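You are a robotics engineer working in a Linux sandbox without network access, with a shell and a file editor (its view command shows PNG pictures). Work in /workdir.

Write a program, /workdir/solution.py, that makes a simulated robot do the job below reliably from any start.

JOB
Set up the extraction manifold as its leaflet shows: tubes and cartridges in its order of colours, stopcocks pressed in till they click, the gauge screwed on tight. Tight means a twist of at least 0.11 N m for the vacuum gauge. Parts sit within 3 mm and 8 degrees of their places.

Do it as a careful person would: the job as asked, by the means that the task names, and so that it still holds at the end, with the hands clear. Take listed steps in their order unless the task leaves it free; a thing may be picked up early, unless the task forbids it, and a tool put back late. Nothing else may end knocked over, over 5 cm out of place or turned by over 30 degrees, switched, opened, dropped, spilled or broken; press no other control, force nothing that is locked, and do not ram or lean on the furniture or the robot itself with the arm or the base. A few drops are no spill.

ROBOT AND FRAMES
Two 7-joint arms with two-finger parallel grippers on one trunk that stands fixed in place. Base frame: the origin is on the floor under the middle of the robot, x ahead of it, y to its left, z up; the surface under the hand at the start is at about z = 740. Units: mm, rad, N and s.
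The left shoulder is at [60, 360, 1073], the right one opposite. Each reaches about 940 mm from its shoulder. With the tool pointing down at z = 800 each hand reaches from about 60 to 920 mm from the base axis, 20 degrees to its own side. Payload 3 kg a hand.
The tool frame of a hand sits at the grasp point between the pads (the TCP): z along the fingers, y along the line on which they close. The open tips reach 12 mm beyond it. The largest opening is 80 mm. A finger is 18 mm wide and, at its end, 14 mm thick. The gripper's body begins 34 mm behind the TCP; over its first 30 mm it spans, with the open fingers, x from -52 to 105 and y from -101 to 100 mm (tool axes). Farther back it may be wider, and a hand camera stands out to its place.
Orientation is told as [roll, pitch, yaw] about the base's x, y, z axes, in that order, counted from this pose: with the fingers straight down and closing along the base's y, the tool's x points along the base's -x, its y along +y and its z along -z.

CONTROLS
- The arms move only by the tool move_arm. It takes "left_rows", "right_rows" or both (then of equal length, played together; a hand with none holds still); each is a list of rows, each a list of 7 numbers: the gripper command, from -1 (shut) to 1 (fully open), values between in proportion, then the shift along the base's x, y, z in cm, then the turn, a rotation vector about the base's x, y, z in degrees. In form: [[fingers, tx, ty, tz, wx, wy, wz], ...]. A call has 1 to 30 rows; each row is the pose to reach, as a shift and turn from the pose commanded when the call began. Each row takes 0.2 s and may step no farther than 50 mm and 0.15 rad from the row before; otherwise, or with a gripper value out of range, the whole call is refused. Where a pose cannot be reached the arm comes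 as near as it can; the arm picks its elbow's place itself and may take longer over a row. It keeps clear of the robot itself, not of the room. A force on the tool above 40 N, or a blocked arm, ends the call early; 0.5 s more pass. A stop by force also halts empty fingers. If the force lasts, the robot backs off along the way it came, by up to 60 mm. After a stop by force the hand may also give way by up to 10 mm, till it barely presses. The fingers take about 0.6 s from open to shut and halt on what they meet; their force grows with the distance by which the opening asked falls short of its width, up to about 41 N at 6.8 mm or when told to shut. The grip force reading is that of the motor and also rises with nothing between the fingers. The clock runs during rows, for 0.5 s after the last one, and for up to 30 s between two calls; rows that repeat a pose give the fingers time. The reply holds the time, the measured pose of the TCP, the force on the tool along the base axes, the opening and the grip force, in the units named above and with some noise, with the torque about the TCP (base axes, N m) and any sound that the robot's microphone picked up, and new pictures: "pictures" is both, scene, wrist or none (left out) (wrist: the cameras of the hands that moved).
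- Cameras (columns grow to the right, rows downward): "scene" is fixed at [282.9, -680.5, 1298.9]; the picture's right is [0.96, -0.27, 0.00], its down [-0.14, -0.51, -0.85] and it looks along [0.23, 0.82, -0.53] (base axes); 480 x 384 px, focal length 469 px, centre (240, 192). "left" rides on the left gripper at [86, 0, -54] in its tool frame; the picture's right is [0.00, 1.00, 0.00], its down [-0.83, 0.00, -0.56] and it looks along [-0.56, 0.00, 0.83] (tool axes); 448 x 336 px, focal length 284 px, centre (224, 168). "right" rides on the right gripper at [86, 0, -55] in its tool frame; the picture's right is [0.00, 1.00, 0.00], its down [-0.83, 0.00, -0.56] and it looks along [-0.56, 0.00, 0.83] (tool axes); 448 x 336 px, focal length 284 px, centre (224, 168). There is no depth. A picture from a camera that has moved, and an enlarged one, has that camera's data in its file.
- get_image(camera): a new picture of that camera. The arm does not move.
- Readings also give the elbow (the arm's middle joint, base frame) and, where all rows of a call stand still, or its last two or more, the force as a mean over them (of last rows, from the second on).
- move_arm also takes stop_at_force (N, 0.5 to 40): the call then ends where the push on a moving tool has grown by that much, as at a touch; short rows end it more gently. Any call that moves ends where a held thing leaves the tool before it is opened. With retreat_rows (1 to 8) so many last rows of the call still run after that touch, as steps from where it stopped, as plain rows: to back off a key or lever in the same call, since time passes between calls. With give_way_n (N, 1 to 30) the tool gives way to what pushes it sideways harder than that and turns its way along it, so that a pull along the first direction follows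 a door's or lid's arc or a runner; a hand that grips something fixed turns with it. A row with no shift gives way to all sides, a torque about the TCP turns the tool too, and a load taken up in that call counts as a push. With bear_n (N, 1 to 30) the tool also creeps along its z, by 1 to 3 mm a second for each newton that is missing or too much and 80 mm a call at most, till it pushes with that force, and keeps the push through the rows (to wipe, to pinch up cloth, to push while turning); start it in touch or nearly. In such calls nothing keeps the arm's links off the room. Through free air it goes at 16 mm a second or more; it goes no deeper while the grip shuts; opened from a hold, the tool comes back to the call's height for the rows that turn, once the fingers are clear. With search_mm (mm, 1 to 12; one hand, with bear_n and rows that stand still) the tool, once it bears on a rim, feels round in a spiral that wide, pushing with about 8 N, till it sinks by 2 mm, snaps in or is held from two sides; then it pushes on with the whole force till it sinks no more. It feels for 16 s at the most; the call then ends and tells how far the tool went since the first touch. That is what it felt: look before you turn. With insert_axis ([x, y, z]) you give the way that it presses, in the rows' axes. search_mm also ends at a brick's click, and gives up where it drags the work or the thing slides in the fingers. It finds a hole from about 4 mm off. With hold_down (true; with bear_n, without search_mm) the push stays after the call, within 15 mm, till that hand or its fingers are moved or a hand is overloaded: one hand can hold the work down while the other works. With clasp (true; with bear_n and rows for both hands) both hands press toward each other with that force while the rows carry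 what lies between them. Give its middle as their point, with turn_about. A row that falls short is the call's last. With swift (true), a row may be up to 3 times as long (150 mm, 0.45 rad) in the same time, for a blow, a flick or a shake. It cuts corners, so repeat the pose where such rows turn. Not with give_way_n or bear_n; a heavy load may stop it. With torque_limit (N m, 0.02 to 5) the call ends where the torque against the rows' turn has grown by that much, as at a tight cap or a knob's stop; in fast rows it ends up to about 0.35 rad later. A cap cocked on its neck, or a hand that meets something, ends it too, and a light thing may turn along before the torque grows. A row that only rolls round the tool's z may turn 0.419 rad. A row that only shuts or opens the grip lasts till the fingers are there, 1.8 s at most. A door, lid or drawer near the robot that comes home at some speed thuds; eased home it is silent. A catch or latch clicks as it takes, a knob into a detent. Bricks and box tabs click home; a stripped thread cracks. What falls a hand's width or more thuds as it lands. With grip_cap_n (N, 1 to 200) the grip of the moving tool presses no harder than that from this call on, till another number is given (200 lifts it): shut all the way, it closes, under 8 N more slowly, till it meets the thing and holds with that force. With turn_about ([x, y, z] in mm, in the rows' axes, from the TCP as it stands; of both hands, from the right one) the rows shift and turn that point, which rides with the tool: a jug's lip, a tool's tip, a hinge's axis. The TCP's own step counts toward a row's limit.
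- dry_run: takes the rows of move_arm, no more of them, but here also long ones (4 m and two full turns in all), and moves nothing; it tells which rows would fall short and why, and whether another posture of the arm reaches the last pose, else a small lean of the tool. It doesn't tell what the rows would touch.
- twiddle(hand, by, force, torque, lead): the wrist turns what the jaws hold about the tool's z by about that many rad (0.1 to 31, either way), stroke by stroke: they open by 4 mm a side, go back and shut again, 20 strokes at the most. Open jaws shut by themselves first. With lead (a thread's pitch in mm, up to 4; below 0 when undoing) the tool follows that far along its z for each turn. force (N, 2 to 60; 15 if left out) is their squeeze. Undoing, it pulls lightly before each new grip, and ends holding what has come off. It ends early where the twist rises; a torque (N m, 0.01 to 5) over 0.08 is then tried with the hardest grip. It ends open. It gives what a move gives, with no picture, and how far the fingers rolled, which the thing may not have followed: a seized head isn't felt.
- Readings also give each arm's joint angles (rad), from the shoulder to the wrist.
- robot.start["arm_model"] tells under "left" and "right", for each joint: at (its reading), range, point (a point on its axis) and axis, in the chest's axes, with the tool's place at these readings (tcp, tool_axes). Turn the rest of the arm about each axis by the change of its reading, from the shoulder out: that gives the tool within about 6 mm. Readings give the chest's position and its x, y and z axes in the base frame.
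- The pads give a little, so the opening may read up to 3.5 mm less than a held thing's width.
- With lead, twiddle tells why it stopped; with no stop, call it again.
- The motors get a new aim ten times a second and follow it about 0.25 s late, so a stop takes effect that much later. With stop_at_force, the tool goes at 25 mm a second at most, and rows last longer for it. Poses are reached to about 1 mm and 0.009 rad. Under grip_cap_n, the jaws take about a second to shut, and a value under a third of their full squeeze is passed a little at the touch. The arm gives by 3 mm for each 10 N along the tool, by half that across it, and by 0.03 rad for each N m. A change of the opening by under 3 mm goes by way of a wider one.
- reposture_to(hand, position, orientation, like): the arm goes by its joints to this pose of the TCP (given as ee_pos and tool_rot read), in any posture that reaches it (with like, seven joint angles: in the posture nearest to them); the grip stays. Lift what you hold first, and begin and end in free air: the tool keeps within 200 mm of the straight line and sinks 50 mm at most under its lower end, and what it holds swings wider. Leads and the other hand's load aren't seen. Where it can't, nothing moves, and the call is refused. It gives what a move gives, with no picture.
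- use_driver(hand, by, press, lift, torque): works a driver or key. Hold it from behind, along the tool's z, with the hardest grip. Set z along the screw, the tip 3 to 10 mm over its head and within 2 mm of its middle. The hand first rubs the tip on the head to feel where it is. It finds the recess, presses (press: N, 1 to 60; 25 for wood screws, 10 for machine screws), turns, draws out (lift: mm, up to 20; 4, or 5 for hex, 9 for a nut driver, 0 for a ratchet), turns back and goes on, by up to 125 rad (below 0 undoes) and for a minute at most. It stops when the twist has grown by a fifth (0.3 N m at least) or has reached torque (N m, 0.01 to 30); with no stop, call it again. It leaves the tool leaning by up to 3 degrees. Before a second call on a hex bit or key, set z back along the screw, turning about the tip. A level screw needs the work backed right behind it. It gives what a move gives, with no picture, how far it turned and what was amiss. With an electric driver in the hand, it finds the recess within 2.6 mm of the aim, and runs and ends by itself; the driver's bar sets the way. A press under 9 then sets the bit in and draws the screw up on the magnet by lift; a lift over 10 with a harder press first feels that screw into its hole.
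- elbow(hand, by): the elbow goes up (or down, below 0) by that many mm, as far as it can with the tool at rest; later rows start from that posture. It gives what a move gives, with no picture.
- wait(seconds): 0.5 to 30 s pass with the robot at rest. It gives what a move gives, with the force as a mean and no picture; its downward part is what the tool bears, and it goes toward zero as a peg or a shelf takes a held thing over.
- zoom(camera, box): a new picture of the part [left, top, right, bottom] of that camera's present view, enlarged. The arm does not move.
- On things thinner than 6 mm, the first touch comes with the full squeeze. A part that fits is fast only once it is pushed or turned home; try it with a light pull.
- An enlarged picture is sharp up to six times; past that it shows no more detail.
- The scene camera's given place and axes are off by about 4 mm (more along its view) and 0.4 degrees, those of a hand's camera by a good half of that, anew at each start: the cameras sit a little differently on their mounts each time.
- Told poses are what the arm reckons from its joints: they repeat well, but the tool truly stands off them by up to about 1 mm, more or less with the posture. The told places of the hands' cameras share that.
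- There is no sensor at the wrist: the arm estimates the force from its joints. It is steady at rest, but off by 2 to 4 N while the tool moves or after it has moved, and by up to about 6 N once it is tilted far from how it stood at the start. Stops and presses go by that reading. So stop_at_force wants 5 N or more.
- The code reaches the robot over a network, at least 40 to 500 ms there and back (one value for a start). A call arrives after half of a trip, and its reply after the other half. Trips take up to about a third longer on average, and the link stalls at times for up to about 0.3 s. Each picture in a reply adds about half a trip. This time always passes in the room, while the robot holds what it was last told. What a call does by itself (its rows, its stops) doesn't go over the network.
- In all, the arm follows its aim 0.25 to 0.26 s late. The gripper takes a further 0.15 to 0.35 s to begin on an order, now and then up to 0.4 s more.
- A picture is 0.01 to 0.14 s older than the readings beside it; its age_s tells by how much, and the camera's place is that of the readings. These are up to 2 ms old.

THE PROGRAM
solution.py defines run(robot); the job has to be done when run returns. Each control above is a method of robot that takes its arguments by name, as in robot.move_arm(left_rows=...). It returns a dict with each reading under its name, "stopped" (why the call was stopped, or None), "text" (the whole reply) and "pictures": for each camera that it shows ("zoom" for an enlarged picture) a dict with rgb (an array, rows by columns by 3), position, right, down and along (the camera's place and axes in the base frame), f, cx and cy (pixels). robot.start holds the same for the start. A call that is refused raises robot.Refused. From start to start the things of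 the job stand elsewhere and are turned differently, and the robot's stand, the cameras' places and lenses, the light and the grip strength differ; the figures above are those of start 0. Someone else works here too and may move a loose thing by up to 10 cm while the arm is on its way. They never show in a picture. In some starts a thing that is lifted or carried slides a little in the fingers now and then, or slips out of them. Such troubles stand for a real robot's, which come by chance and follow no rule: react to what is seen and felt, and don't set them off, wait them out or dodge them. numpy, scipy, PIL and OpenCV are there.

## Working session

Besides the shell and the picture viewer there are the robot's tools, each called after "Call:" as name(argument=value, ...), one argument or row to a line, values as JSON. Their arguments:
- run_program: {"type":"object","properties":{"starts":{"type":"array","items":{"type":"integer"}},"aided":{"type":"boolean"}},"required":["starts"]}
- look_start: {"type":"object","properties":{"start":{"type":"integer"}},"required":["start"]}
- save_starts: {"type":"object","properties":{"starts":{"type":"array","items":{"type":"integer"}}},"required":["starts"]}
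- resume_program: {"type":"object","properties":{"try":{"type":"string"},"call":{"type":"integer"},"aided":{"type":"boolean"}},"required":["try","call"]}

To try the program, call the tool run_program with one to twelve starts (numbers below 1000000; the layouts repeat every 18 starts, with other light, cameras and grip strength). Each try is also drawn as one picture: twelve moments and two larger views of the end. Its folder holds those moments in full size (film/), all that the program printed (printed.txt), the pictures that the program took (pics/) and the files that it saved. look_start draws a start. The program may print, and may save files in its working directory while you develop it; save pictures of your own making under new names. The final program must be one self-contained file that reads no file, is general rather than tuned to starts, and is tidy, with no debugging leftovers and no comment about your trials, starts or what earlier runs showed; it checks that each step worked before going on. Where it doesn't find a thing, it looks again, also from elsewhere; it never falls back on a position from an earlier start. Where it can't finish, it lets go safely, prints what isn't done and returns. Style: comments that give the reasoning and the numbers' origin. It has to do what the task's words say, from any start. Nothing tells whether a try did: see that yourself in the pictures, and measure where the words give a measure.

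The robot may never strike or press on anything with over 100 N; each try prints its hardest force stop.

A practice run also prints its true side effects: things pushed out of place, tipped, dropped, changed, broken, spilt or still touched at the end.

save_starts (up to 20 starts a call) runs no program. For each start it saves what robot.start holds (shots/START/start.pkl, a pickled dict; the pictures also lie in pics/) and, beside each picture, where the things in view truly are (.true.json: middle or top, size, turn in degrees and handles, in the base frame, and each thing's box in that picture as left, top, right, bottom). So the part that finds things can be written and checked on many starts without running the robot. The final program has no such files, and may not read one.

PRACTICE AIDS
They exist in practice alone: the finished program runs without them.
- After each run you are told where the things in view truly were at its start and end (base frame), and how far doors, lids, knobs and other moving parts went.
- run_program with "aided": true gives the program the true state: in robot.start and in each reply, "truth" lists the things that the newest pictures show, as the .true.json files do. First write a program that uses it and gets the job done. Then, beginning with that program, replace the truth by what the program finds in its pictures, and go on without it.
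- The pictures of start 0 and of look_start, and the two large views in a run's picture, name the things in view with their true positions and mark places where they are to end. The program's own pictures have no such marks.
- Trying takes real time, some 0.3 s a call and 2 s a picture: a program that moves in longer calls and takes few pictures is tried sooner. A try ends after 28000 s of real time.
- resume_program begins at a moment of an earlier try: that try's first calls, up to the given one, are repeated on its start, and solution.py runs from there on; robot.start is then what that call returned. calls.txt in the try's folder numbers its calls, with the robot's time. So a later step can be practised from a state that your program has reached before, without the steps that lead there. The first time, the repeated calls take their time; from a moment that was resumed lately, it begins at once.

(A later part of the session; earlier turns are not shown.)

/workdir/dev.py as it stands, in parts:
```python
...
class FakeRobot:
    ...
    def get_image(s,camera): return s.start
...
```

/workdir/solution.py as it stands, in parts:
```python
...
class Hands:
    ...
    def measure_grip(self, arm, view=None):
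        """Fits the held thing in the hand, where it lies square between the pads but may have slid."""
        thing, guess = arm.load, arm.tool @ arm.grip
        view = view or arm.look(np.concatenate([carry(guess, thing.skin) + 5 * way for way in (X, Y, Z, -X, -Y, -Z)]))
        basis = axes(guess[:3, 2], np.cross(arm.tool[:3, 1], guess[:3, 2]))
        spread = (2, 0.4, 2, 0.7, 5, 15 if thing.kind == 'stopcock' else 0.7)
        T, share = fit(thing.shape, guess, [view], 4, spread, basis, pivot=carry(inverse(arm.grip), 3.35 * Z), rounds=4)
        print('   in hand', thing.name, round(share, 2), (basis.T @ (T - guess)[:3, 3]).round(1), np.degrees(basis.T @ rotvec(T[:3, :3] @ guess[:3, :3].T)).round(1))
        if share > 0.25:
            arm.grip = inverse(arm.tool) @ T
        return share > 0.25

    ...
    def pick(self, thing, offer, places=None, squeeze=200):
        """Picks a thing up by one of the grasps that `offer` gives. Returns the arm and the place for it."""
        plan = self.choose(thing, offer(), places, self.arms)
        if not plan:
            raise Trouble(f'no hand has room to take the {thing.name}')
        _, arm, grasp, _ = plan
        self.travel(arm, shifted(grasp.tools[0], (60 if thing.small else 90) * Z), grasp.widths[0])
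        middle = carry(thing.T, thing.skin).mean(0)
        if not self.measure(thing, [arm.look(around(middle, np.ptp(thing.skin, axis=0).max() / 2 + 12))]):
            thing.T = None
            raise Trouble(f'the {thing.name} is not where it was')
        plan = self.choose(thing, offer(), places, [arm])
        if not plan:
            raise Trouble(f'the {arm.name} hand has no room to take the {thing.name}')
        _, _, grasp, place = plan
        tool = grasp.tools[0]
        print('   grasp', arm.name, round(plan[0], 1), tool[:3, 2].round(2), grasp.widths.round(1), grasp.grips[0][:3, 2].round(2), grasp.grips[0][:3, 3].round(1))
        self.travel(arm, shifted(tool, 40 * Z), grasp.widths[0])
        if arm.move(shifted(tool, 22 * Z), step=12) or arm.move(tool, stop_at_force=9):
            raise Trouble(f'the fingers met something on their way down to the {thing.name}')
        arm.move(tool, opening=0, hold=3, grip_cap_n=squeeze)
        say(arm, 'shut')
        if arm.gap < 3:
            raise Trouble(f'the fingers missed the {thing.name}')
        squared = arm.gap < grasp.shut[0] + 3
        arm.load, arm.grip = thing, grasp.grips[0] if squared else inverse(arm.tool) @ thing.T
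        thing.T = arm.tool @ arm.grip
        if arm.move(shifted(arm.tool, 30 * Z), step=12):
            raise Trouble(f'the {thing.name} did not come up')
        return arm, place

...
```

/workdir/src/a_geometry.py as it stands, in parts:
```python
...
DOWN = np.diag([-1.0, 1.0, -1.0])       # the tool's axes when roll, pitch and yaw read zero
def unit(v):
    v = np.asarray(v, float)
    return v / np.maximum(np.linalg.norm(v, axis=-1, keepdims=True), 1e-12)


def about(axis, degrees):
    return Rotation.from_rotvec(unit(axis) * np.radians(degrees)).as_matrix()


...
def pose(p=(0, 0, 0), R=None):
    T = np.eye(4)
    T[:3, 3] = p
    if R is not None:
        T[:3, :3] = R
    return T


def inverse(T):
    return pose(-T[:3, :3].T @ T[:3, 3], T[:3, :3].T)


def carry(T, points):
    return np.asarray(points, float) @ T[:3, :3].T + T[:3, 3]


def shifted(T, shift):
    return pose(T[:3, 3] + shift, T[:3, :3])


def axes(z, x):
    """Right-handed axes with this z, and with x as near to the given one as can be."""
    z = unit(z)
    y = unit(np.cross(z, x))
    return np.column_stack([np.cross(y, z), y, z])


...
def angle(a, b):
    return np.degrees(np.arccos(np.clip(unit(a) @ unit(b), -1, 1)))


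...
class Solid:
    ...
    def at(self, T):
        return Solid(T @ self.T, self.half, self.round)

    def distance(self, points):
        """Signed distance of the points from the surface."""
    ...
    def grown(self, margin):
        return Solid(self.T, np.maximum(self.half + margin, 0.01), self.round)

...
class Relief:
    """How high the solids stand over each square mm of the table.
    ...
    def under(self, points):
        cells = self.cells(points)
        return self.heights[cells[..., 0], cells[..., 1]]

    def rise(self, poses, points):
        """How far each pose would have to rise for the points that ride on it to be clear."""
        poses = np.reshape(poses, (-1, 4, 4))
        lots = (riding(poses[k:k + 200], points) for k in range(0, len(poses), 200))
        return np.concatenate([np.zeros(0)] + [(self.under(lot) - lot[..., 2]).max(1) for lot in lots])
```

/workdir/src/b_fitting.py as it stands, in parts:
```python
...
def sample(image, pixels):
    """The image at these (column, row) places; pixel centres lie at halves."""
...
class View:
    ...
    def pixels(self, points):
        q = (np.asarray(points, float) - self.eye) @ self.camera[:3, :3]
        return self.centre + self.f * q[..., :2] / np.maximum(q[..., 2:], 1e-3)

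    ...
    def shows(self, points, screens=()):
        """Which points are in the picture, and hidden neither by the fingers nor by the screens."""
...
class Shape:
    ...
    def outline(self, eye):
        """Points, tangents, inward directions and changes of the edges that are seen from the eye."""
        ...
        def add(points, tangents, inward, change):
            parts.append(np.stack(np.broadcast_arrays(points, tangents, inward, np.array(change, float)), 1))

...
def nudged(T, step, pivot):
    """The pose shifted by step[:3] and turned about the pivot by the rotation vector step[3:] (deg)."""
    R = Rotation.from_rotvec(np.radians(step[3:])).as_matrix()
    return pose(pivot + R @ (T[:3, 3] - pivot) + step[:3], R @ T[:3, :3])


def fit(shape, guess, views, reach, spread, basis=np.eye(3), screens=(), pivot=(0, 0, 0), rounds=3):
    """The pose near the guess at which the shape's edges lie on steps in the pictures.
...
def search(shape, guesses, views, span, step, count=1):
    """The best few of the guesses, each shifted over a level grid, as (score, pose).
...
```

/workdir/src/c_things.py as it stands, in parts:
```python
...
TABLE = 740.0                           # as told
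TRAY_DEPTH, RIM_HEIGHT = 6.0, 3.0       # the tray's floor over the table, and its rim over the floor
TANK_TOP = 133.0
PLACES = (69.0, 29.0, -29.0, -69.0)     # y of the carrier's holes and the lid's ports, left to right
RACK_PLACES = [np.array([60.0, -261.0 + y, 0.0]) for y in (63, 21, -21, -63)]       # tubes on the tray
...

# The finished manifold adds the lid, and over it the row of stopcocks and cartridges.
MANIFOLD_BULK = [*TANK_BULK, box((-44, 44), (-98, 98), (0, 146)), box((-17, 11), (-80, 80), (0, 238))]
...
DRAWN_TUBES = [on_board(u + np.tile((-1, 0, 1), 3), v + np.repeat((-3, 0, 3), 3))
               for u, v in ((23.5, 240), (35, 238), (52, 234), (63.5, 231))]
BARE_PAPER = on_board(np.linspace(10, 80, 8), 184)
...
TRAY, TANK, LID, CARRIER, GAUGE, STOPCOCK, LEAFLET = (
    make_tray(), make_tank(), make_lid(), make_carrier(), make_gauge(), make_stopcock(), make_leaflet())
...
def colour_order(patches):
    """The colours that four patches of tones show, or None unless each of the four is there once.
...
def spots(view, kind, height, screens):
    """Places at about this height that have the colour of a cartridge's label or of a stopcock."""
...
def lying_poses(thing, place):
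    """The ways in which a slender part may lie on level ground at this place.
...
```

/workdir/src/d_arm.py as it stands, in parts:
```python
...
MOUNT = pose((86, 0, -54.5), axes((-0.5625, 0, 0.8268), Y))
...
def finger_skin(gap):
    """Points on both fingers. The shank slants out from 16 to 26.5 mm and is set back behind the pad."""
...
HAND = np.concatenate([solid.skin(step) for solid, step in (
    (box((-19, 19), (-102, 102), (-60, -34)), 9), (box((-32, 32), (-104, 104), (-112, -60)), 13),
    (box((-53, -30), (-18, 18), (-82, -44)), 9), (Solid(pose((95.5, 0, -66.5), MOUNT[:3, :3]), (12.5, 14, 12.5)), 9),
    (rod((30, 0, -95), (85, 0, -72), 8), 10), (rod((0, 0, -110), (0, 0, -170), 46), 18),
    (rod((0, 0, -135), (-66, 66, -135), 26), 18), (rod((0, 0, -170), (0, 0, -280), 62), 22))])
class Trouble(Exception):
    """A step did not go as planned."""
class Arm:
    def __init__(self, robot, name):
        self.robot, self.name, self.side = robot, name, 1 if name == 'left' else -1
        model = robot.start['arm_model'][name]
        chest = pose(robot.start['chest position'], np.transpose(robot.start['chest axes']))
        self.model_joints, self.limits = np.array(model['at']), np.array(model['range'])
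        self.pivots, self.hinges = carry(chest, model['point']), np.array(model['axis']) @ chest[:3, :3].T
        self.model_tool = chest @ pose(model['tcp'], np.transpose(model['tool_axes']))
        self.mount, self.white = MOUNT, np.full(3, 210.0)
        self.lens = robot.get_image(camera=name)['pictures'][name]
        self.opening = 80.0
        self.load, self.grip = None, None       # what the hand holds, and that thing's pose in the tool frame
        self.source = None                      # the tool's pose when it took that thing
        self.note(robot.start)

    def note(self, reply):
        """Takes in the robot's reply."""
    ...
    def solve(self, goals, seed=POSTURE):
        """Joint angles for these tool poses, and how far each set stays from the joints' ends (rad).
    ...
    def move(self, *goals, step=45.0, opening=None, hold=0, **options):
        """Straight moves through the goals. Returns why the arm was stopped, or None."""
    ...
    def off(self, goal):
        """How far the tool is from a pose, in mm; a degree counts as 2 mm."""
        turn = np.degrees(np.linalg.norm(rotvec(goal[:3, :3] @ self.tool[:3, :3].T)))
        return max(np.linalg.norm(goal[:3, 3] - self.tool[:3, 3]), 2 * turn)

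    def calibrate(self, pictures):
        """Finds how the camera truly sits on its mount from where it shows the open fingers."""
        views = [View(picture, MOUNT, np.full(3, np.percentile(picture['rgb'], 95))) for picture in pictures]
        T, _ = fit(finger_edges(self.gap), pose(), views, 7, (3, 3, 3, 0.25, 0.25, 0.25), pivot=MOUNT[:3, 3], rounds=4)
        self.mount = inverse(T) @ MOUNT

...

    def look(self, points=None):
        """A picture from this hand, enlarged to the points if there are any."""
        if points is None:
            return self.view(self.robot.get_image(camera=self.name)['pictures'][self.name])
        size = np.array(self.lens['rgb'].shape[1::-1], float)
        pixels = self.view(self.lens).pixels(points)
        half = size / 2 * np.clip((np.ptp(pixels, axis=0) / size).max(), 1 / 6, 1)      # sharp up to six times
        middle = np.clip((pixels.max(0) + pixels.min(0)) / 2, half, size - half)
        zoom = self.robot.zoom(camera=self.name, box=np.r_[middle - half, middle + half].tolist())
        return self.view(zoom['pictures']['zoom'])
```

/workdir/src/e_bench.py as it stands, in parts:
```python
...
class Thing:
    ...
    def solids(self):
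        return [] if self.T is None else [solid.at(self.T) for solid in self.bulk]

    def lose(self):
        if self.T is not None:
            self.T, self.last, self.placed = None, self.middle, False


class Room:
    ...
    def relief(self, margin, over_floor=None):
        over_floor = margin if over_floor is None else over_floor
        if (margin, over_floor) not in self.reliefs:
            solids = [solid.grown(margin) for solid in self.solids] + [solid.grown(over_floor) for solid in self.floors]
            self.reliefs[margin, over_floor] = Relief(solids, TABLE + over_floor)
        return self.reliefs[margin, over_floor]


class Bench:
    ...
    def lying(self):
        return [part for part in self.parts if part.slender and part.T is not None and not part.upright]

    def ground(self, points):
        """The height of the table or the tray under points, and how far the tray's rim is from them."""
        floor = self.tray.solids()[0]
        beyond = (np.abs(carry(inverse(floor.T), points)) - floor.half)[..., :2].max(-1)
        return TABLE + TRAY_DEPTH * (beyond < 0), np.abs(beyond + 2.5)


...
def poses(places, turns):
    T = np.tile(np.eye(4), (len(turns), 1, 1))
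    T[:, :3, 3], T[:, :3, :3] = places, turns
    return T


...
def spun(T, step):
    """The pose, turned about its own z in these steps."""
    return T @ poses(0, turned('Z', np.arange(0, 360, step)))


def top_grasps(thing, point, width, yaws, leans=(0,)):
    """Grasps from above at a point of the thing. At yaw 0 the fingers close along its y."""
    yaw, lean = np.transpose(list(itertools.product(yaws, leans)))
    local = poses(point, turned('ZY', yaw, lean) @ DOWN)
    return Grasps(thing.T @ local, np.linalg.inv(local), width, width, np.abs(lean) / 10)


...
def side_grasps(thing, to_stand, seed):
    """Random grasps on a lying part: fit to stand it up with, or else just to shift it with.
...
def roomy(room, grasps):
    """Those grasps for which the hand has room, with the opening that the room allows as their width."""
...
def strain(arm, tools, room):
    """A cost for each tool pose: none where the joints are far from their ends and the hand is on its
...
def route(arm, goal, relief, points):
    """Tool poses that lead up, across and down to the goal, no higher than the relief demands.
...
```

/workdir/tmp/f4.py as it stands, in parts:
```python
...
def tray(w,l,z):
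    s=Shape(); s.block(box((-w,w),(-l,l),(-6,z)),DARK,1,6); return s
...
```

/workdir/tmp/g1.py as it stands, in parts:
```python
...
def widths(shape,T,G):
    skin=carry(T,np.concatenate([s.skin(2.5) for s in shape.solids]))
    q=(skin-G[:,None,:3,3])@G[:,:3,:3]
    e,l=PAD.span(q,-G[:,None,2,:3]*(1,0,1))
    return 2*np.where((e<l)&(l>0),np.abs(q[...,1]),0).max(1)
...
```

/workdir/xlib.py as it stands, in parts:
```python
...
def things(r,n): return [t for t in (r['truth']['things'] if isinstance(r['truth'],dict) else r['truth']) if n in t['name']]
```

```bash
cd /workdir && python - <<'EOF'
p='/workdir/src/d_arm.py'; s=open(p).read()
s=s.replace('''        self.lens = robot.get_image(camera=name)['pictures'][name]
''','''        self.lens = robot.start['pictures'][name]
''')
s=s.replace('''    def look(self, points=None):
        """A picture from this hand, enlarged to the points if there are any."""
        if points is None:
            return self.view(self.robot.get_image(camera=self.name)['pictures'][self.name])
''','''    def picture(self):
        return self.robot.get_image(camera=self.name)['pictures'][self.name]

    def look(self, points=None):
        """A picture from this hand, enlarged to the points if there are any."""
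        if points is None:
            return self.view(self.picture())
''')
open(p,'w').write(s)
EOF
cat > src/f_mover.py <<'EOF'


# --------------------------------------------------------------------------------------------------
# Getting about: one arm works at a time, and the other one waits at its own side
# --------------------------------------------------------------------------------------------------

HIGH = 1130.0           # a tool at this height is clear of everything; the leaflet reaches to 1005


class Mover:
    def __init__(self, robot, bench):
        self.bench, self.arms, self.parked = bench, (Arm(robot, 'left'), Arm(robot, 'right')), set()

    def go(self, arm, goal, opening=None):
        """Takes the tool to a pose, from above and with 12 mm to spare on the way."""
        points = [HAND, finger_skin(arm.gap), finger_skin(opening or arm.gap)]
        points = np.concatenate(points + ([carry(arm.grip, arm.load.skin)] if arm.load else []))
        path = route(arm, goal, self.bench.room([arm.load]).relief(12), points)
        stopped = arm.move(*path, opening=opening) if path else None
        if not stopped and arm.off(goal) > 8:
            # The joints take another way, high enough for it to stray.
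            high = pose((*goal[:2, 3], max(goal[2, 3], HIGH)), goal[:3, :3])
            stopped = arm.move(pose((*arm.tool[:2, 3], max(arm.tool[2, 3], HIGH)), arm.tool[:3, :3]))
            if not stopped:
                arm.swing(high, arm.solve([high])[0][0])
                stopped = arm.move(goal, opening=opening)
        if stopped or arm.off(goal) > 8:
            raise Trouble(f'the {arm.name} hand did not get where it was going: {stopped or "it fell short"}')

    def park(self, arm):
        if arm not in self.parked:
            self.go(arm, pose((330, 560 * arm.side, HIGH), DOWN))
            self.parked.add(arm)

    def travel(self, arm, goal, opening=None):
        for other in self.arms:
            if other is not arm:
                self.park(other)
        self.parked.discard(arm)
        self.go(arm, goal, opening)

    def vantage(self, point, distance, way=-Z):
        """Takes a camera to look at a point along that way, or leaning forward from it. Returns its arm."""
        room, points = self.bench.room(), np.concatenate([HAND, finger_skin(80)])
        for lean in (0, 0.25, 0.5):
            along = unit(way + lean * X)
            tools = spun(pose(point - distance * along, axes(along, Y)), 30) @ inverse(MOUNT)
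            tools = tools[room.relief(20).rise(tools, points) < 0]
            costs = np.array([strain(arm, tools, room) + [arm.off(tool) / 200 for tool in tools] for arm in self.arms])
            if np.isfinite(costs).any():
                which, k = np.unravel_index(costs.argmin(), costs.shape)
                self.travel(self.arms[which], tools[k])
                return self.arms[which]
        raise Trouble('no hand can get there to look')
EOF
cat > src/g_eyes.py <<'EOF'


# --------------------------------------------------------------------------------------------------
# Finding things and measuring them
# --------------------------------------------------------------------------------------------------

# How far a guess may be off, along and about x, y and z: on known level ground, and on any other.
LEVEL, UNEVEN = (5, 5, 0.3, 0.1, 0.1, 3), (5, 5, 3, 1.5, 1.5, 3)
SEEN = 0.25             # a thing that is there has steps under 0.3 to 0.9 of its edges, bare ground under 0.1
# Places to look down on, in the tray's frame. The first two see nearly all of the bench; the others
# see what the tank and the racks hide from those, and the edges.
LOOKOUTS = [(-60, -300, 0), (60, 40, 0), (110, -230, 0), (-170, -90, 0), (-130, 200, 0), (-60, -500, 0), (0, -150, 0)]


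def around(point, reach):
    return point + reach * np.array(list(itertools.product((-1, 1), (-1, 1), (0,))))


class Eyes:
    def __init__(self, bench, mover):
        self.bench, self.mover = bench, mover

    def survey(self):
        """Finds the tray, the tank, the leaflet with its colours, and as many of the parts as can be seen."""
        bench = self.bench
        for ahead in (520, 640, 420):
            if self.overview(ahead):
                break
        else:
            raise Trouble('the tray with the tank is not to be seen')
        bench.home = bench.tank.T
        self.read_leaflet()
        self.sort_tubes()
        self.look_for(bench.parts)

    def overview(self, ahead):
        """Both cameras look straight down from half a metre over the table, side by side."""
        bench, arms, pictures = self.bench, self.mover.arms, []
        for arm in arms:
            self.mover.go(arm, pose((ahead, 40 + 240 * arm.side, 1260), axes(-Z, Y)) @ inverse(MOUNT), 80)
            pictures.append(arm.picture())
            arm.calibrate([arm.lens, pictures[-1]])
        views = [arm.view(picture) for arm, picture in zip(arms, pictures)]
        guesses = [pose((ahead + 80, 80, TABLE + TRAY_DEPTH), about(Z, yaw)) for yaw in range(-30, 31, 3)]
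        score, guess = search(TRAY, guesses, views, (250, 300), 7)[0]
        if score < 0.3:
            return False
        bench.tray.T = fit(TRAY, guess, views, 10, LEVEL)[0]
        for thing in (bench.lid, bench.carrier, bench.gauge):
            self.spot(thing, views, carry(bench.tray.T, (-40, 0, 0)), (300, 450))
        # The cartridge block and the lid are white, which tells each camera's colour cast.
        whites = carry(bench.tray.T, [(-35 + x, -261 + y, 30) for x in (-12, 0, 12) for y in (-42, 0, 42)])
        if bench.lid.T is not None:
            whites = np.r_[whites, carry(bench.lid.T, [(x, y, 17.5) for x in (-30, 30) for y in (-80, -50, 50, 80)])]
        for arm, view in zip(arms, views):
            if view.shows(whites).any():
                arm.white = np.median(sample(view.rgb, view.pixels(whites[view.shows(whites)])), 0)
        bench.tank.T = bench.tray.T
        return self.measure(bench.tank, [arm.view(picture) for arm, picture in zip(arms, pictures)])

    def read_leaflet(self):
        bench = self.bench
        for aside in (0, -90, 90):
            # It leans behind the tray, and is looked at nearly square on.
            arm = self.mover.vantage(carry(bench.tray.T, (215, aside, 105)), 460, unit((0.75, 0, -0.65)))
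            view = arm.look()
            guesses = [bench.tray.T @ pose((190, 0, -TRAY_DEPTH), about(Z, yaw)) for yaw in range(-20, 21, 2)]
            score, guess = search(LEAFLET, guesses, [view], (110, 300), 5)[0]
            if score < 0.3:
                continue
            bench.leaflet.T = fit(LEAFLET, guess, [view], 8, LEVEL)[0]
            drawn, paper = [carry(bench.leaflet.T, tube) for tube in DRAWN_TUBES], carry(bench.leaflet.T, BARE_PAPER)
            view = arm.look(around(np.concatenate([*drawn, paper]), 30 * np.ones((44, 1, 1))[0]) if False else
                            np.concatenate([around(point, 30) for point in (*drawn[0], *drawn[-1], *paper)]))
            bench.order = colour_order([view.at(tube) - np.median(view.at(paper), 0) for tube in drawn])
            if bench.order:
                return
        raise Trouble("the leaflet's colours cannot be read")

    def sort_tubes(self):
        """Tells the tubes in their rack apart by their labels, seen from above and in front."""
        bench = self.bench
        feet = carry(bench.tray.T, RACK_PLACES)
        for back in (120, 220, 170):
            view = self.mover.vantage(feet.mean(0) - back * X, 400).look()
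            labels = [foot + 8 * unit((view.eye - foot) * (1, 1, 0)) + np.arange(60, 92, 4)[:, None] * Z for foot in feet]
            order = colour_order([view.at(label) for label in labels])
            if order:
                for tube in bench.tubes:
                    tube.T = pose(feet[order.index(tube.colour)], bench.tray.T[:3, :3])
                return
        raise Trouble('the four tubes are not in their rack')

    def look_for(self, things):
        """Looks round until the place of each is known: first where one was last, then everywhere."""
        points = [thing.last for thing in things if thing.T is None and thing.last is not None]
        for point in (*points, *carry(self.bench.tray.T, LOOKOUTS)):
            if any(thing.T is None for thing in things):
                self.scan(self.mover.vantage(np.r_[point[:2], self.bench.ground(point)[0]], 400))

    def find(self, *things):
        self.look_for(things)
        for thing in things:
            if thing.T is None:
                raise Trouble(f'the {thing.name} is nowhere to be seen')

    def scan(self, arm):
        """Looks from where this camera is for every part whose place is not known."""
        bench, view = self.bench, arm.look()
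        for thing in (bench.lid, bench.carrier, bench.gauge):
            if thing.T is None:
                self.spot(thing, [view], view.point(view.centre, TABLE + TRAY_DEPTH), 250)
        # Stopcocks come last: by then the ends of the cartridges, which are beige too, are accounted for.
        for alike in (*([part] for part in bench.cartridges + bench.tubes), bench.stopcocks):
            missing = [part for part in alike if part.T is None]
            for point in self.suspects(missing[0], view) if missing else ():
                known = [solid for part in bench.parts for solid in part.solids()]
                if missing and all(solid.distance(point) > 6 for solid in known):
                    if self.locate(missing[0], arm.look(around(point, 55 if missing[0].colour else 30)), point):
                        missing.pop(0)

    def spot(self, thing, views, middle, span):
        """Searches wide pictures for one of the larger parts. True finds score over 0.6, others under 0.45."""
        guesses = spun(pose(middle), 360 if thing.kind == 'gauge' else 5)[:36]
        score, guess = search(thing.shape, guesses, views, span, 5)[0]
        if score > 0.5:
            guess[2, 3] = self.bench.ground(guess[:3, 3])[0]
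            thing.T = guess
            if not self.measure(thing, views):
                thing.T = None

    def suspects(self, part, view):
        """The places in a wide picture that have the part's colour and, roughly, its outline."""
        bench = self.bench
        points = spots(view, part.colour or part.kind, TABLE + 12, bench.room().solids)
        within = np.abs(carry(inverse(bench.tray.T), points) - (-30, -50, 0))
        for point in points[(within[:, 0] < 330) & (within[:, 1] < 560)][:12]:      # the tray and 170 mm round it
            point[2] = bench.ground(point)[0]
            if search(part.shape, lying_poses(part, point), [view], 16, 2.7)[0][0] > 0.2:
                yield point + 7 * Z

    def locate(self, part, view, point):
        """Fits a lying part, whichever way it lies, in an enlarged picture of this point."""
        hits = search(part.shape, lying_poses(part, np.r_[point[:2], self.bench.ground(point)[0]]), [view], 18, 2, 40)
        rivals = hits[:1] + [hit for hit in hits if angle(hit[1][:3, 2], hits[0][1][:3, 2]) > 40][:1]
        fits = [(score, *self.settle(part, guess, [view])) for score, guess in rivals]
        _, T, share = max(fits, key=lambda hit: hit[0] + hit[2])
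        part.T = T if share > SEEN + 0.05 else None
        return part.T is not None

    def settle(self, thing, guess, views):
        """Fits a thing near a guess. Its height and slope are left free if it reaches onto the tray's rim."""
        bench = self.bench
        sunk = thing.placed and thing.kind in ('carrier', 'tube')           # those show through the glass
        screens = bench.room([thing, bench.tank] if sunk else [thing]).solids
        level = thing.placed or bench.ground(carry(guess, thing.skin))[1].min() > 5
        if angle(guess[:3, 2], Z) < 25:
            return fit(thing.shape, guess, views, 4, LEVEL if level else UNEVEN, screens=screens)
        spread = (4, 4, 0.5, 5, 1, 6) if level else (4, 4, 3, 20, 10, 6)
        return fit(thing.shape, guess, views, 3, spread, axes(Z, guess[:3, 2]), screens, thing.core)

    def measure(self, thing, views):
        """Fits a thing anew, within some 8 mm of where it was. Returns whether it is there."""
        turns = (0,) if thing.upright and thing.kind in ('tube', 'cartridge', 'gauge') else (-2, -1, 0, 1, 2)
        guesses = [nudged(thing.T, np.r_[0, 0, 0, 0, 0, turn * (6 if thing.slender else 3)], thing.middle) for turn in turns]
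        T, share = self.settle(thing, search(thing.shape, guesses, views, 8, 2)[0][1], views)
        if share > SEEN:
            thing.T = T
        return share > SEEN

    def inspect(self, thing, arm=None):
        """Measures a thing from where this arm is, and failing that, from above and then from in front."""
        if arm and self.measure(thing, [arm.look(thing.points(12))]):
            return
        for way in (unit((0.6, 0, -0.8)), -Z) if thing.slender and thing.upright else (-Z, unit((0.4, 0, -0.9))):
            arm = self.mover.vantage(thing.middle, 200 if thing.slender else 320, way)
            if self.measure(thing, [arm.look(thing.points(12))]):
                return
        thing.lose()
        raise Trouble(f'the {thing.name} is not where it should be')

    def measure_grip(self, arm):
        """Fits the held thing in the hand, where it lies square between the pads but may have slid."""
        thing = arm.load
        view, basis = arm.look(thing.points(6)), axes(thing.T[:3, 2], np.cross(arm.tool[:3, 1], thing.T[:3, 2]))
        fits = []
        for reach, slide, swing in ((2, 1, 2), (7, 4, 8)):
            spread = (slide, 0.4, slide, 0.7, swing, 15 if thing.kind == 'stopcock' else 0.7)
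            fits.append(fit(thing.shape, thing.T, [view], reach, spread, basis, (), carry(inverse(arm.grip), 3.35 * Z), 4))
        # The far-reaching fit may be drawn to edges behind the thing, so it counts only if it is clearly better.
        T, share = fits[fits[1][1] > fits[0][1] + 0.08]
        if share > SEEN:
            thing.T, arm.grip = T, inverse(arm.tool) @ T
EOF
python - <<'EOF'
p='/workdir/src/g_eyes.py'; s=open(p).read()
s=s.replace('''arm.look(around(np.concatenate([*drawn, paper]), 30 * np.ones((44, 1, 1))[0]) if False else
                            np.concatenate([around(point, 30) for point in (*drawn[0], *drawn[-1], *paper)]))''','''arm.look(np.concatenate([around(point, 30) for point in (*drawn[0], *drawn[-1], *paper)]))''')
open(p,'w').write(s)
EOF
cat > src/h_hands.py <<'EOF'


# --------------------------------------------------------------------------------------------------
# Single acts: picking a thing up, putting it into its place, laying it elsewhere
# --------------------------------------------------------------------------------------------------

# Where a thing is tried, in mm from its aim, until it goes in. Every hole and rim of the kit takes a
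# thing that is 2 mm off, so tries that lie 3 mm apart leave nothing out.
PROBES = [0 * X, 0 * X] + [3 * about(Z, turn) @ X for turn in (0, 180, 60, 240, 120, 300)] + [
    5.2 * about(Z, turn) @ X for turn in range(30, 360, 60)]


class Seat:
    """The poses in which a thing may be put. `entry` tells how far over them it can first meet a rim,
    and `end` to where it is lowered: under them, if it is to bear."""

    def __init__(self, poses_, entry, end=-3.0, force=8.0):
        self.poses, self.entry, self.end, self.force = np.reshape(poses_, (-1, 4, 4)), entry, end, force
        self.sunk = entry > 100         # in the tank, which the relief takes for solid


class Plan:
    def __init__(self, cost=np.inf, arm=None, grasp=None, place=None):
        self.cost, self.arm, self.grasp, self.place = cost, arm, grasp, place


def way_out(thing, grip):
    """How the opened hand leaves a thing before it rises, in the tool frame.

    A cartridge's flange is wider than the opened pads, so they first back off it sideways.
    """
    axis = grip[:3, 2]
    return -26 * unit(Z - axis * axis[2]) * (thing.kind == 'cartridge')


class Hands:
    def __init__(self, bench, mover, eyes):
        self.bench, self.mover, self.eyes = bench, mover, eyes
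        self.seed = 0                   # of the random grasps; a new one after each trouble

    def plan(self, thing, grasps, seat=None, arm=None, room=None):
        """The best arm, grasp and pose on the seat. If an arm is given, it is over the thing already."""
        room, best = room or self.bench.room([thing]), Plan()
        grasps = roomy(room, grasps)[:80]
        for hand in [arm] if arm else self.mover.arms:
            costs = grasps.costs + strain(hand, grasps.tools, room)
            if arm:
                costs += [arm.off(pose(arm.tool[:3, 3], tool[:3, :3])) / 30 for tool in grasps.tools]
            for k in np.argsort(costs)[:30]:
                if costs[k] > best.cost - 0.2 or costs[k] == np.inf:
                    break
                extra, place = self.best_place(hand, thing, grasps[k:k + 1], seat, room) if seat else (0, None)
                if costs[k] + extra < best.cost:
                    best = Plan(costs[k] + extra, hand, grasps[k:k + 1], place)
        return best

    def best_place(self, arm, thing, grasp, seat, room):
        """The cost of the easiest of the seat's poses for a thing so held, and that pose."""
        grip, tips = grasp.grips[0], finger_skin(grasp.shut[0] + 6)
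        tools, out = seat.poses @ inverse(grip), way_out(thing, grip)
        free = room.relief(4).rise(tools, np.r_[HAND, HAND + out]) < 0
        if not seat.sunk:
            free &= room.relief(1.5).rise(tools, np.r_[tips, tips + out / 2, tips + out]) < 0
        if not free.any():
            return np.inf, None
        costs = strain(arm, tools[free], room)
        if not seat.sunk:
            costs += 2 * (room.relief(5).rise(tools[free], np.r_[tips, tips + out]) > 0)
        return costs.min(), seat.poses[free][costs.argmin()]

    def pick(self, thing, offer, seat=None, squeeze=200):
        """Picks a thing up by one of the grasps that `offer` gives. Returns the arm and the pose on the seat."""
        plan = self.plan(thing, offer(), seat)
        if not plan.arm:
            raise Trouble(f'no hand has room to take the {thing.name}')
        arm = plan.arm
        self.mover.travel(arm, shifted(plan.grasp.tools[0], (60 if thing.slender else 90) * Z), plan.grasp.widths[0])
        # Someone may have moved it while the hand was on its way.
        if not self.eyes.measure(thing, [arm.look(thing.points(12))]):
            self.eyes.inspect(thing)
        plan = self.plan(thing, offer(), seat, arm)
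        if not plan.arm:
            raise Trouble(f'the {arm.name} hand has no room to take the {thing.name}')
        tool = plan.grasp.tools[0]
        self.mover.travel(arm, shifted(tool, 40 * Z), plan.grasp.widths[0])
        if arm.move(shifted(tool, 24 * Z), step=9) or arm.move(tool, step=4, stop_at_force=9):
            arm.move(shifted(arm.tool, 45 * Z), step=15)
            self.eyes.inspect(thing)
            raise Trouble(f'the fingers met something on their way down to the {thing.name}')
        arm.move(tool, opening=0, hold=3, grip_cap_n=squeeze)
        if arm.gap < plan.grasp.shut[0] - 5:            # the pads give by up to 3.5 mm
            arm.move(arm.tool, shifted(arm.tool, 45 * Z), step=15, opening=plan.grasp.shut[0] + 4)
            self.eyes.inspect(thing)
            raise Trouble(f'the fingers missed the {thing.name}')
        squared = arm.gap < plan.grasp.shut[0] + 3
        arm.load, arm.source = thing, arm.tool
        arm.grip = inverse(arm.tool) @ tool @ plan.grasp.grips[0] if squared else inverse(arm.tool) @ thing.T
        if squared:
            arm.grip[1, 3] = plan.grasp.grips[0][1, 3]
        if arm.move(shifted(arm.tool, (25 if thing.kind == 'tank' else 45) * Z), step=12):
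            raise Trouble(f'the {thing.name} did not come up')
        return arm, plan.place

    def lower(self, arm, place, force, step):
        """Lowers the held thing toward a pose until it bears with that force."""
        return arm.move(place @ inverse(arm.grip), step=step, stop_at_force=force)

    def insert(self, arm, place, seat):
        """Brings the held thing to its pose on the seat, feeling about for the way in where it meets a rim."""
        thing, height = arm.load, seat.entry + 3
        self.eyes.measure_grip(arm)
        self.mover.travel(arm, shifted(place, (seat.entry + 14) * Z) @ inverse(arm.grip))
        for count, aside in enumerate(PROBES):
            if count in (0, 1, 4, 8):       # it may have slid on the way, or from being pressed on a rim
                self.eyes.measure_grip(arm)
            arm.move(shifted(place, aside + height * Z) @ inverse(arm.grip), step=8, hold=1)
            self.lower(arm, shifted(place, aside + seat.end * Z), seat.force, 3.5 if seat.sunk else 1.5)
            short = (thing.T - place)[2, 3]
            if short < min((seat.entry + max(seat.end, 0)) / 2, 12):        # more than half way in
                return
            height = max(short + 4, min(height, seat.entry + 3, 12))
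            arm.move(shifted(arm.tool, (height - short) * Z))
        raise Trouble(f'the {thing.name} does not go in')

    def let_go(self, arm, rise=60, back_off=False):
        """Opens by 3 mm a side and leaves the thing where it is."""
        thing, arm.load = arm.load, None
        arm.move(arm.tool, opening=max(arm.gap, thing.slender * 15) + 7, hold=2)
        away = arm.tool @ pose(way_out(thing, arm.grip) * back_off)
        arm.move(away, shifted(away, 20 * Z), step=10)
        arm.move(shifted(away, rise * Z))

    def put(self, arm, place, seat, rise=60):
        """Inserts the held thing, lets go of it, and looks whether it has stayed."""
        thing = arm.load
        self.insert(arm, place, seat)
        self.let_go(arm, rise, True)
        self.check(thing, place, arm)

    def check(self, thing, place, arm=None):
        """Its hole centres a part that went in, so it is either within 4 mm or quite somewhere else."""
        thing.T, thing.placed = place, True
        self.eyes.inspect(thing, arm)
        if np.linalg.norm((thing.T - place)[:3, 3]) > 4:
            self.eyes.inspect(thing)
        if np.linalg.norm((thing.T - place)[:3, 3]) > 4:
            thing.placed = False
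            raise Trouble(f'the {thing.name} is off its place')

    def set_down(self, arm, place, force=8):
        self.mover.travel(arm, shifted(place, 14 * Z) @ inverse(arm.grip))
        self.lower(arm, place, force, 3)
        self.let_go(arm)

    def handling(self, part, to_stand=False):
        """The grasps on a loose part as it lies or stands now."""
        if part.kind == 'gauge':
            return top_grasps(part, 34 * Z, 40, range(0, 360, 15))
        return side_grasps(part, to_stand, self.seed)

    def shift(self, part):
        """Lays a part down where, and turned so that, a hand can take it with ease, now and at the end."""
        bench = self.bench
        arm, _ = self.pick(part, lambda: self.handling(part))
        room = bench.room([part], finished=True)
        grid = np.stack(np.meshgrid(np.arange(-155, 70, 20), np.arange(-470, 295, 20), [0]), -1).reshape(-1, 3)
        places = carry(bench.tray.T, grid)
        places[:, 2], rims = bench.ground(places)
        # Half a cartridge is 40 mm: so much and more is kept from the rim and from all other things.
        places = places[(rims > 45) & (Relief([solid.grown(55) for solid in room.solids], 0).under(places) == 0)]
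        lowest = min(part.points()[:, 2].min(), carry(arm.tool, finger_skin(arm.gap))[:, 2].min())
        drops = np.reshape([nudged(part.T, np.r_[(place - part.middle)[:2], place[2] + 1 - lowest, 0, 0, yaw], part.middle)
                            for place in places for yaw in range(0, 360, 30)], (-1, 4, 4))
        later = self.handling(part, True)
        now, later = drops @ inverse(arm.grip), drops @ inverse(later.grips[later.costs.argmin()])
        free = np.flatnonzero((room.relief(15, 2).rise(now, HAND) < 0) & (room.relief(15, 2).rise(later, HAND) < 0))
        costs = (strain(arm, now[free], room) + np.min([strain(hand, later[free], room) for hand in self.mover.arms], 0)
                 + np.linalg.norm(drops[free, :3, 3] - part.middle, axis=1) / 150)
        if not np.isfinite(costs).any():
            raise Trouble(f'there is no clear spot for the {part.name}')
        self.set_down(arm, drops[free[costs.argmin()]])
        point = part.middle
        if part.slender:            # it has rolled or swung as the pads let go
            arm = self.mover.vantage(point, 220)
            if not self.eyes.locate(part, arm.look(around(point, 60)), point):
                part.last = point
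                raise Trouble(f'the {part.name} did not stay where it was laid')

    def recover(self):
        """After a trouble: what a hand holds goes back to where it was taken, and the hands come up."""
        self.seed += 1
        for arm in self.mover.arms:
            if arm not in self.mover.parked:
                try:
                    arm.move(shifted(arm.tool, 40 * Z), step=15)
                    if arm.load:
                        self.set_down(arm, shifted(arm.source, Z) @ arm.grip)
                except Trouble as trouble:
                    print(f'Then {trouble}.')
EOF
cat > src/i_job.py <<'EOF'


# --------------------------------------------------------------------------------------------------
# The job, in the leaflet's order
# --------------------------------------------------------------------------------------------------

TRIES = 5               # of each step
# Costs of plans. A plain grasp with room to spare costs 2; one with only 1.5 mm beside the fingers, 5 more.
EASY, SHIFTING = 6.0, 4.0


class Job:
    def __init__(self, robot):
        self.robot, self.bench = robot, Bench()
        self.mover = Mover(robot, self.bench)
        self.eyes = Eyes(self.bench, self.mover)
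        self.hands = Hands(self.bench, self.mover, self.eyes)
        self.tight = False

    def attempt(self, step, *arguments):
        for _ in range(TRIES):
            try:
                return step(*arguments)
            except (Trouble, self.robot.Refused) as trouble:
                print(f'Trouble: {trouble}.')
                self.hands.recover()
        raise Trouble(f'it went wrong {TRIES} times over')

    def do(self):
        bench = self.bench
        self.eyes.survey()
        self.attempt(self.sink_carrier)
        for colour, y in zip(bench.order, PLACES):
            self.attempt(self.stand_tube, next(tube for tube in bench.tubes if tube.colour == colour), y)
        self.clear_round_tank()
        self.attempt(self.close_lid)
        # The inner ports come first, while the hand can still get at them past the outer ones.
        inner_first = sorted(zip(bench.order, PLACES), key=lambda pair: abs(pair[1]))
        stopcocks = [self.attempt(self.press_stopcock, y) for _, y in inner_first]
        for (colour, _), stopcock in zip(inner_first, stopcocks):
            self.attempt(self.plug_cartridge, next(part for part in bench.cartridges if part.colour == colour), stopcock)
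        self.attempt(self.set_gauge)
        self.attempt(self.tighten_gauge)

    def sink_carrier(self):
        """It is held by its 14 mm post, and stands 11 mm up in the tank."""
        carrier, tank = self.bench.carrier, self.bench.tank
        self.eyes.find(carrier)
        self.eyes.inspect(tank)
        seat = Seat(spun(tank.T @ pose(11 * Z), 180), TANK_TOP - 11)
        arm, place = self.hands.pick(carrier, lambda: top_grasps(carrier, 108 * Z, 14, (90, 270), (0, -8, 8)), seat)
        self.hands.put(arm, place, seat, 110)

    def stand_tube(self, tube, y):
        """Only when they close across the tank do the fingers pass its rim. They let go 3 mm short."""
        carrier = self.bench.carrier
        self.eyes.find(tube)
        y *= np.sign(carrier.T[:3, 1] @ self.bench.tank.T[:3, 1])
        seat = Seat(spun(carrier.T @ pose((0, y, 3.6)), 180), TANK_TOP - 14.6, 3)
        arm, place = self.hands.pick(tube, lambda: top_grasps(tube, 99 * Z, 16, (90, 270), (0, -8, 8, -15, 15)), seat, 20)
        self.hands.put(arm, place, seat)

    def shift_cost(self, part, room=None):
        return self.hands.plan(part, self.hands.handling(part), room=room).cost

    def access(self, part, room):
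        """The cost of getting at a lying part in this room, at once or by shifting it first."""
        direct = self.hands.plan(part, self.hands.handling(part, True), room=room).cost
        return direct if direct < EASY else min(direct, self.shift_cost(part, room) + SHIFTING)

    def clear_round_tank(self):
        """Shifts the parts that could not be got at once the manifold is built up.

        The hand is too bulky to reach down right beside the tank. For parts that lie there the tank
        is set aside for a while, which is possible only as long as its wall can be gripped.
        """
        bench = self.bench
        self.eyes.look_for(bench.parts)
        contents, loose = [bench.tank, bench.carrier, *bench.tubes], [bench.lid, *bench.lying()]
        later, now, bare = bench.room(loose, True), bench.room(loose), bench.room(loose + contents)
        hemmed, trapped = [], False
        for part in bench.lying():
            cost = self.access(part, later)
            if cost > EASY + SHIFTING and cost > self.access(part, bare) + 2:
                hemmed.append(part)
                trapped |= self.shift_cost(part, now) > max(EASY, self.shift_cost(part, bare) + 2)
        if trapped:
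            self.attempt(self.move_tank, [part.middle for part in hemmed])
        try:
            for part in hemmed:
                self.attempt(self.free, part)
        finally:
            if trapped:
                self.attempt(self.move_tank, [])

    def move_tank(self, away_from):
        """Carries the tank by its front wall: well away from these points or, with none, back home."""
        bench, tank = self.bench, self.bench.tank
        contents = [part for part in bench.parts if part.placed]
        self.eyes.inspect(tank)
        if away_from:
            grid = itertools.product(range(-140, 61, 10), range(-100, 231, 10))
            places = np.array([bench.tray.T @ pose((x, y, 0)) for x, y in grid])
            costs = -np.min([np.minimum(np.linalg.norm(places[:, :3, 3] - point, axis=1), 300) for point in away_from], 0)
        else:
            places = np.array([bench.home @ pose((x, y, 0)) for x, y in itertools.product(range(-25, 26, 5), repeat=2)])
            costs = 0
        costs = costs + np.linalg.norm(places[:, :3, 3] - bench.home[:3, 3], axis=1) / 2
        free = bench.room([tank, *contents]).relief(12, -1).rise(places, tank.skin) < 0
        if not free.any():
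            raise Trouble('there is no room for the tank')
        seat = Seat(places[free][costs[free].argsort()[:10]], TANK_TOP)
        within = [inverse(tank.T) @ part.T for part in contents]
        for part in contents:
            part.T = None
        try:
            arm, place = self.hands.pick(tank, lambda: top_grasps(tank, (-40.5, 0, 118), 8, (90, 270), (0, -8, 8)), seat)
            # Its 18 N make it hang 4 degrees askew in the pads, which the hand makes up for.
            arm.grip = inverse(arm.tool) @ nudged(tank.T, np.r_[0, 0, 0, 4 * tank.T[:3, 1]], arm.tool[:3, 3])
            self.hands.set_down(arm, shifted(place, -3 * Z), 14)
            tank.T = place
            self.eyes.inspect(tank)
        finally:
            for part, T in zip(contents, within):
                part.T = None if tank.T is None else tank.T @ T

    def free(self, part):
        """Shifts a part to a clear spot, and before it those of its neighbours that are in the way."""
        bench = self.bench
        self.eyes.find(part)
        for _ in range(3):
            near = [other for other in (*bench.lying(), bench.gauge) if other is not part and other.T is not None
                    and np.linalg.norm(other.middle - part.middle) < 130]
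            cost = self.shift_cost(part)
            if cost < EASY or not near or cost < self.shift_cost(part, bench.room([part, *near])) + 2:
                break
            self.hands.shift(min(near, key=lambda other: self.shift_cost(other)
                                 + min(self.shift_cost(part, bench.room([part, other])), 20)
                                 + np.linalg.norm(other.middle - part.middle) / 50))
        self.hands.shift(part)

    def fetch(self, parts, seat):
        """Picks up the handiest of these lying parts so that it can be stood on the seat."""
        hands = self.hands
        costs = [hands.plan(part, hands.handling(part, True), seat).cost for part in parts]
        part = parts[int(np.argmin(costs))]
        if min(costs) > EASY + 2:
            shifts = [self.shift_cost(part) for part in parts]
            if min(costs) == np.inf or min(costs) > min(shifts) + SHIFTING:
                part = parts[int(np.argmin(shifts))]
                self.free(part)
        return hands.pick(part, lambda: hands.handling(part, True), seat)

    def close_lid(self):
        """Its plug goes 5 mm into the tank."""
        lid, tank = self.bench.lid, self.bench.tank
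        self.eyes.find(lid)
        seat = Seat(spun(tank.T @ pose((TANK_TOP - 5.3) * Z), 180), 5.3, force=10)
        arm, place = self.hands.pick(lid, lambda: top_grasps(lid, 34 * Z, 14, (0, 180), (0, -8, 8, -15, 15)), seat)
        self.hands.insert(arm, place, seat)
        self.hands.let_go(arm)
        self.hands.check(lid, place)

    def port(self, y):
        """Where a stopcock sits at this y of the tank, with its handle to the front as the leaflet shows."""
        lid, front = self.bench.lid.T, self.bench.tank.T[:3, 0]
        return lid @ pose(R=about(Z, 0 if lid[:3, 0] @ front > 0 else 180)) @ pose((0, y, 17.5), about(Z, 180))

    def press_stopcock(self, y):
        """Stands a stopcock loosely in an outer port, takes it anew from above, and presses it home.

        Once it has clicked it no longer turns, and the way it lay decides where its handle points in
        the first grasp. Let go 4 mm short, it drops into the port without a click.
        """
        bench, hands = self.bench, self.hands
        loose = [part for part in bench.stopcocks if not part.placed]
        if all(part.T is None for part in loose):
            self.eyes.find(loose[0])
        loose = [part for part in loose if part.T is not None]
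        stopcock = next((part for part in loose if part.upright), None)
        if not stopcock:
            outer = [self.port(end) for end in ((y,) if abs(y) == PLACES[0] else (PLACES[0], PLACES[-1]))]
            seat = Seat([spun(port, 15) for port in outer], 8.6, 4, 6)
            arm, place = self.fetch(loose, seat)
            stopcock = arm.load
            hands.insert(arm, place, seat)
            hands.let_go(arm)
            stopcock.T = shifted(place, Z)
        seat = Seat(self.port(y), 8.6, force=12)
        arm, place = hands.pick(stopcock, lambda: top_grasps(stopcock, 24 * Z, 14, (90, 270), (0, -8, 8)), seat)
        hands.insert(arm, place, seat)
        if not arm.heard('snap'):
            hands.lower(arm, shifted(stopcock.T, -6 * Z), 20, 1.5)
        if not arm.heard('snap'):
            raise Trouble('the stopcock did not click')
        hands.let_go(arm)
        hands.check(stopcock, place, arm)
        return stopcock

    def plug_cartridge(self, cartridge, stopcock):
        self.eyes.find(cartridge)
        seat = Seat(spun(stopcock.T @ pose(25.2 * Z), 15), 8.3, force=10)
        arm, place = self.fetch([cartridge], seat)
        self.hands.put(arm, place, seat)

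    def gauge_tool(self, yaw):
        """The tool over the gauge, its camera away from the tank, turned from there by this yaw."""
        return self.bench.gauge.T @ pose(34 * Z) @ pose(R=self.bench.gauge.T[:3, :3].T @ self.bench.tank.T[:3, :3]
                                                        @ about(Z, 90 + yaw) @ DOWN)

    def set_gauge(self):
        """Its neck drops 6 mm over the valve's stud before the thread takes."""
        gauge = self.bench.gauge
        self.eyes.find(gauge)
        seat = Seat(spun(self.bench.tank.T @ pose((0, -143, 76)), 15), 6)
        arm, place = self.hands.pick(gauge, lambda: self.hands.handling(gauge), seat)
        self.hands.put(arm, place, seat)

    def tighten_gauge(self):
        """Turns it 40 degrees at a time, which is all that the hand can swing beside the tank.

        The thread is 4 turns long. The pads slip at 0.3 N m, so 0.2 leaves a margin on either side.
        """
        gauge, room = self.bench.gauge, self.bench.room([self.bench.gauge])
        ends = np.array([self.gauge_tool(20), self.gauge_tool(-20)])
        arm = min(self.mover.arms, key=lambda hand: strain(hand, ends, room).sum())
        self.mover.travel(arm, shifted(ends[0], 50 * Z), 50)
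        if arm.move(ends[0], step=5, stop_at_force=10):
            raise Trouble('the fingers met something on their way down to the gauge')
        stops = 0
        for stroke in range(60):
            arm.move(shifted(ends[0], -min(stroke / 9, 4) * Z), opening=48)
            arm.note(self.robot.twiddle(hand=arm.name, by=0.7, force=15, torque=0.2, lead=1))
            stops = stops + 1 if 'rose to the torque' in (arm.reply['stopped'] or '') else 0
            if stops == 2:          # a second stroke confirms that it was the gauge that resisted
                break
        arm.move(shifted(arm.tool, 60 * Z), step=15, opening=50)
        self.tight = stops == 2
        if not self.tight:
            raise Trouble('the gauge does not come tight')

    def undone(self):
        return [part.name for part in self.bench.parts if not part.placed] + ['tightening the gauge'] * (not self.tight)

    def withdraw(self):
        for arm in self.mover.arms:
            try:
                if arm.load:
                    self.hands.let_go(arm)
                self.mover.park(arm)
            except (Trouble, self.robot.Refused) as trouble:
                print(f'Trouble: {trouble}.')


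def run(robot):
    job = Job(robot)
    try:
        job.do()
    except (Trouble, robot.Refused) as trouble:
        print(f'Stopping: {trouble}.')
    job.withdraw()
    print(f'Not done: {", ".join(job.undone())}.' if job.undone() else 'The manifold is set up.')
EOF
grep -rn "heard" runs/015_start2/printed.txt | head -3
```

```text
26:[228.0] z-1 left p[541.  137.7 914.6] z[ 0.    0.04 -1.  ] F[-1.9 -0.4  4.6] gap 13.4 gf 31.0 M[0.0, 0.03, -0.08] ['heard: snap']
```

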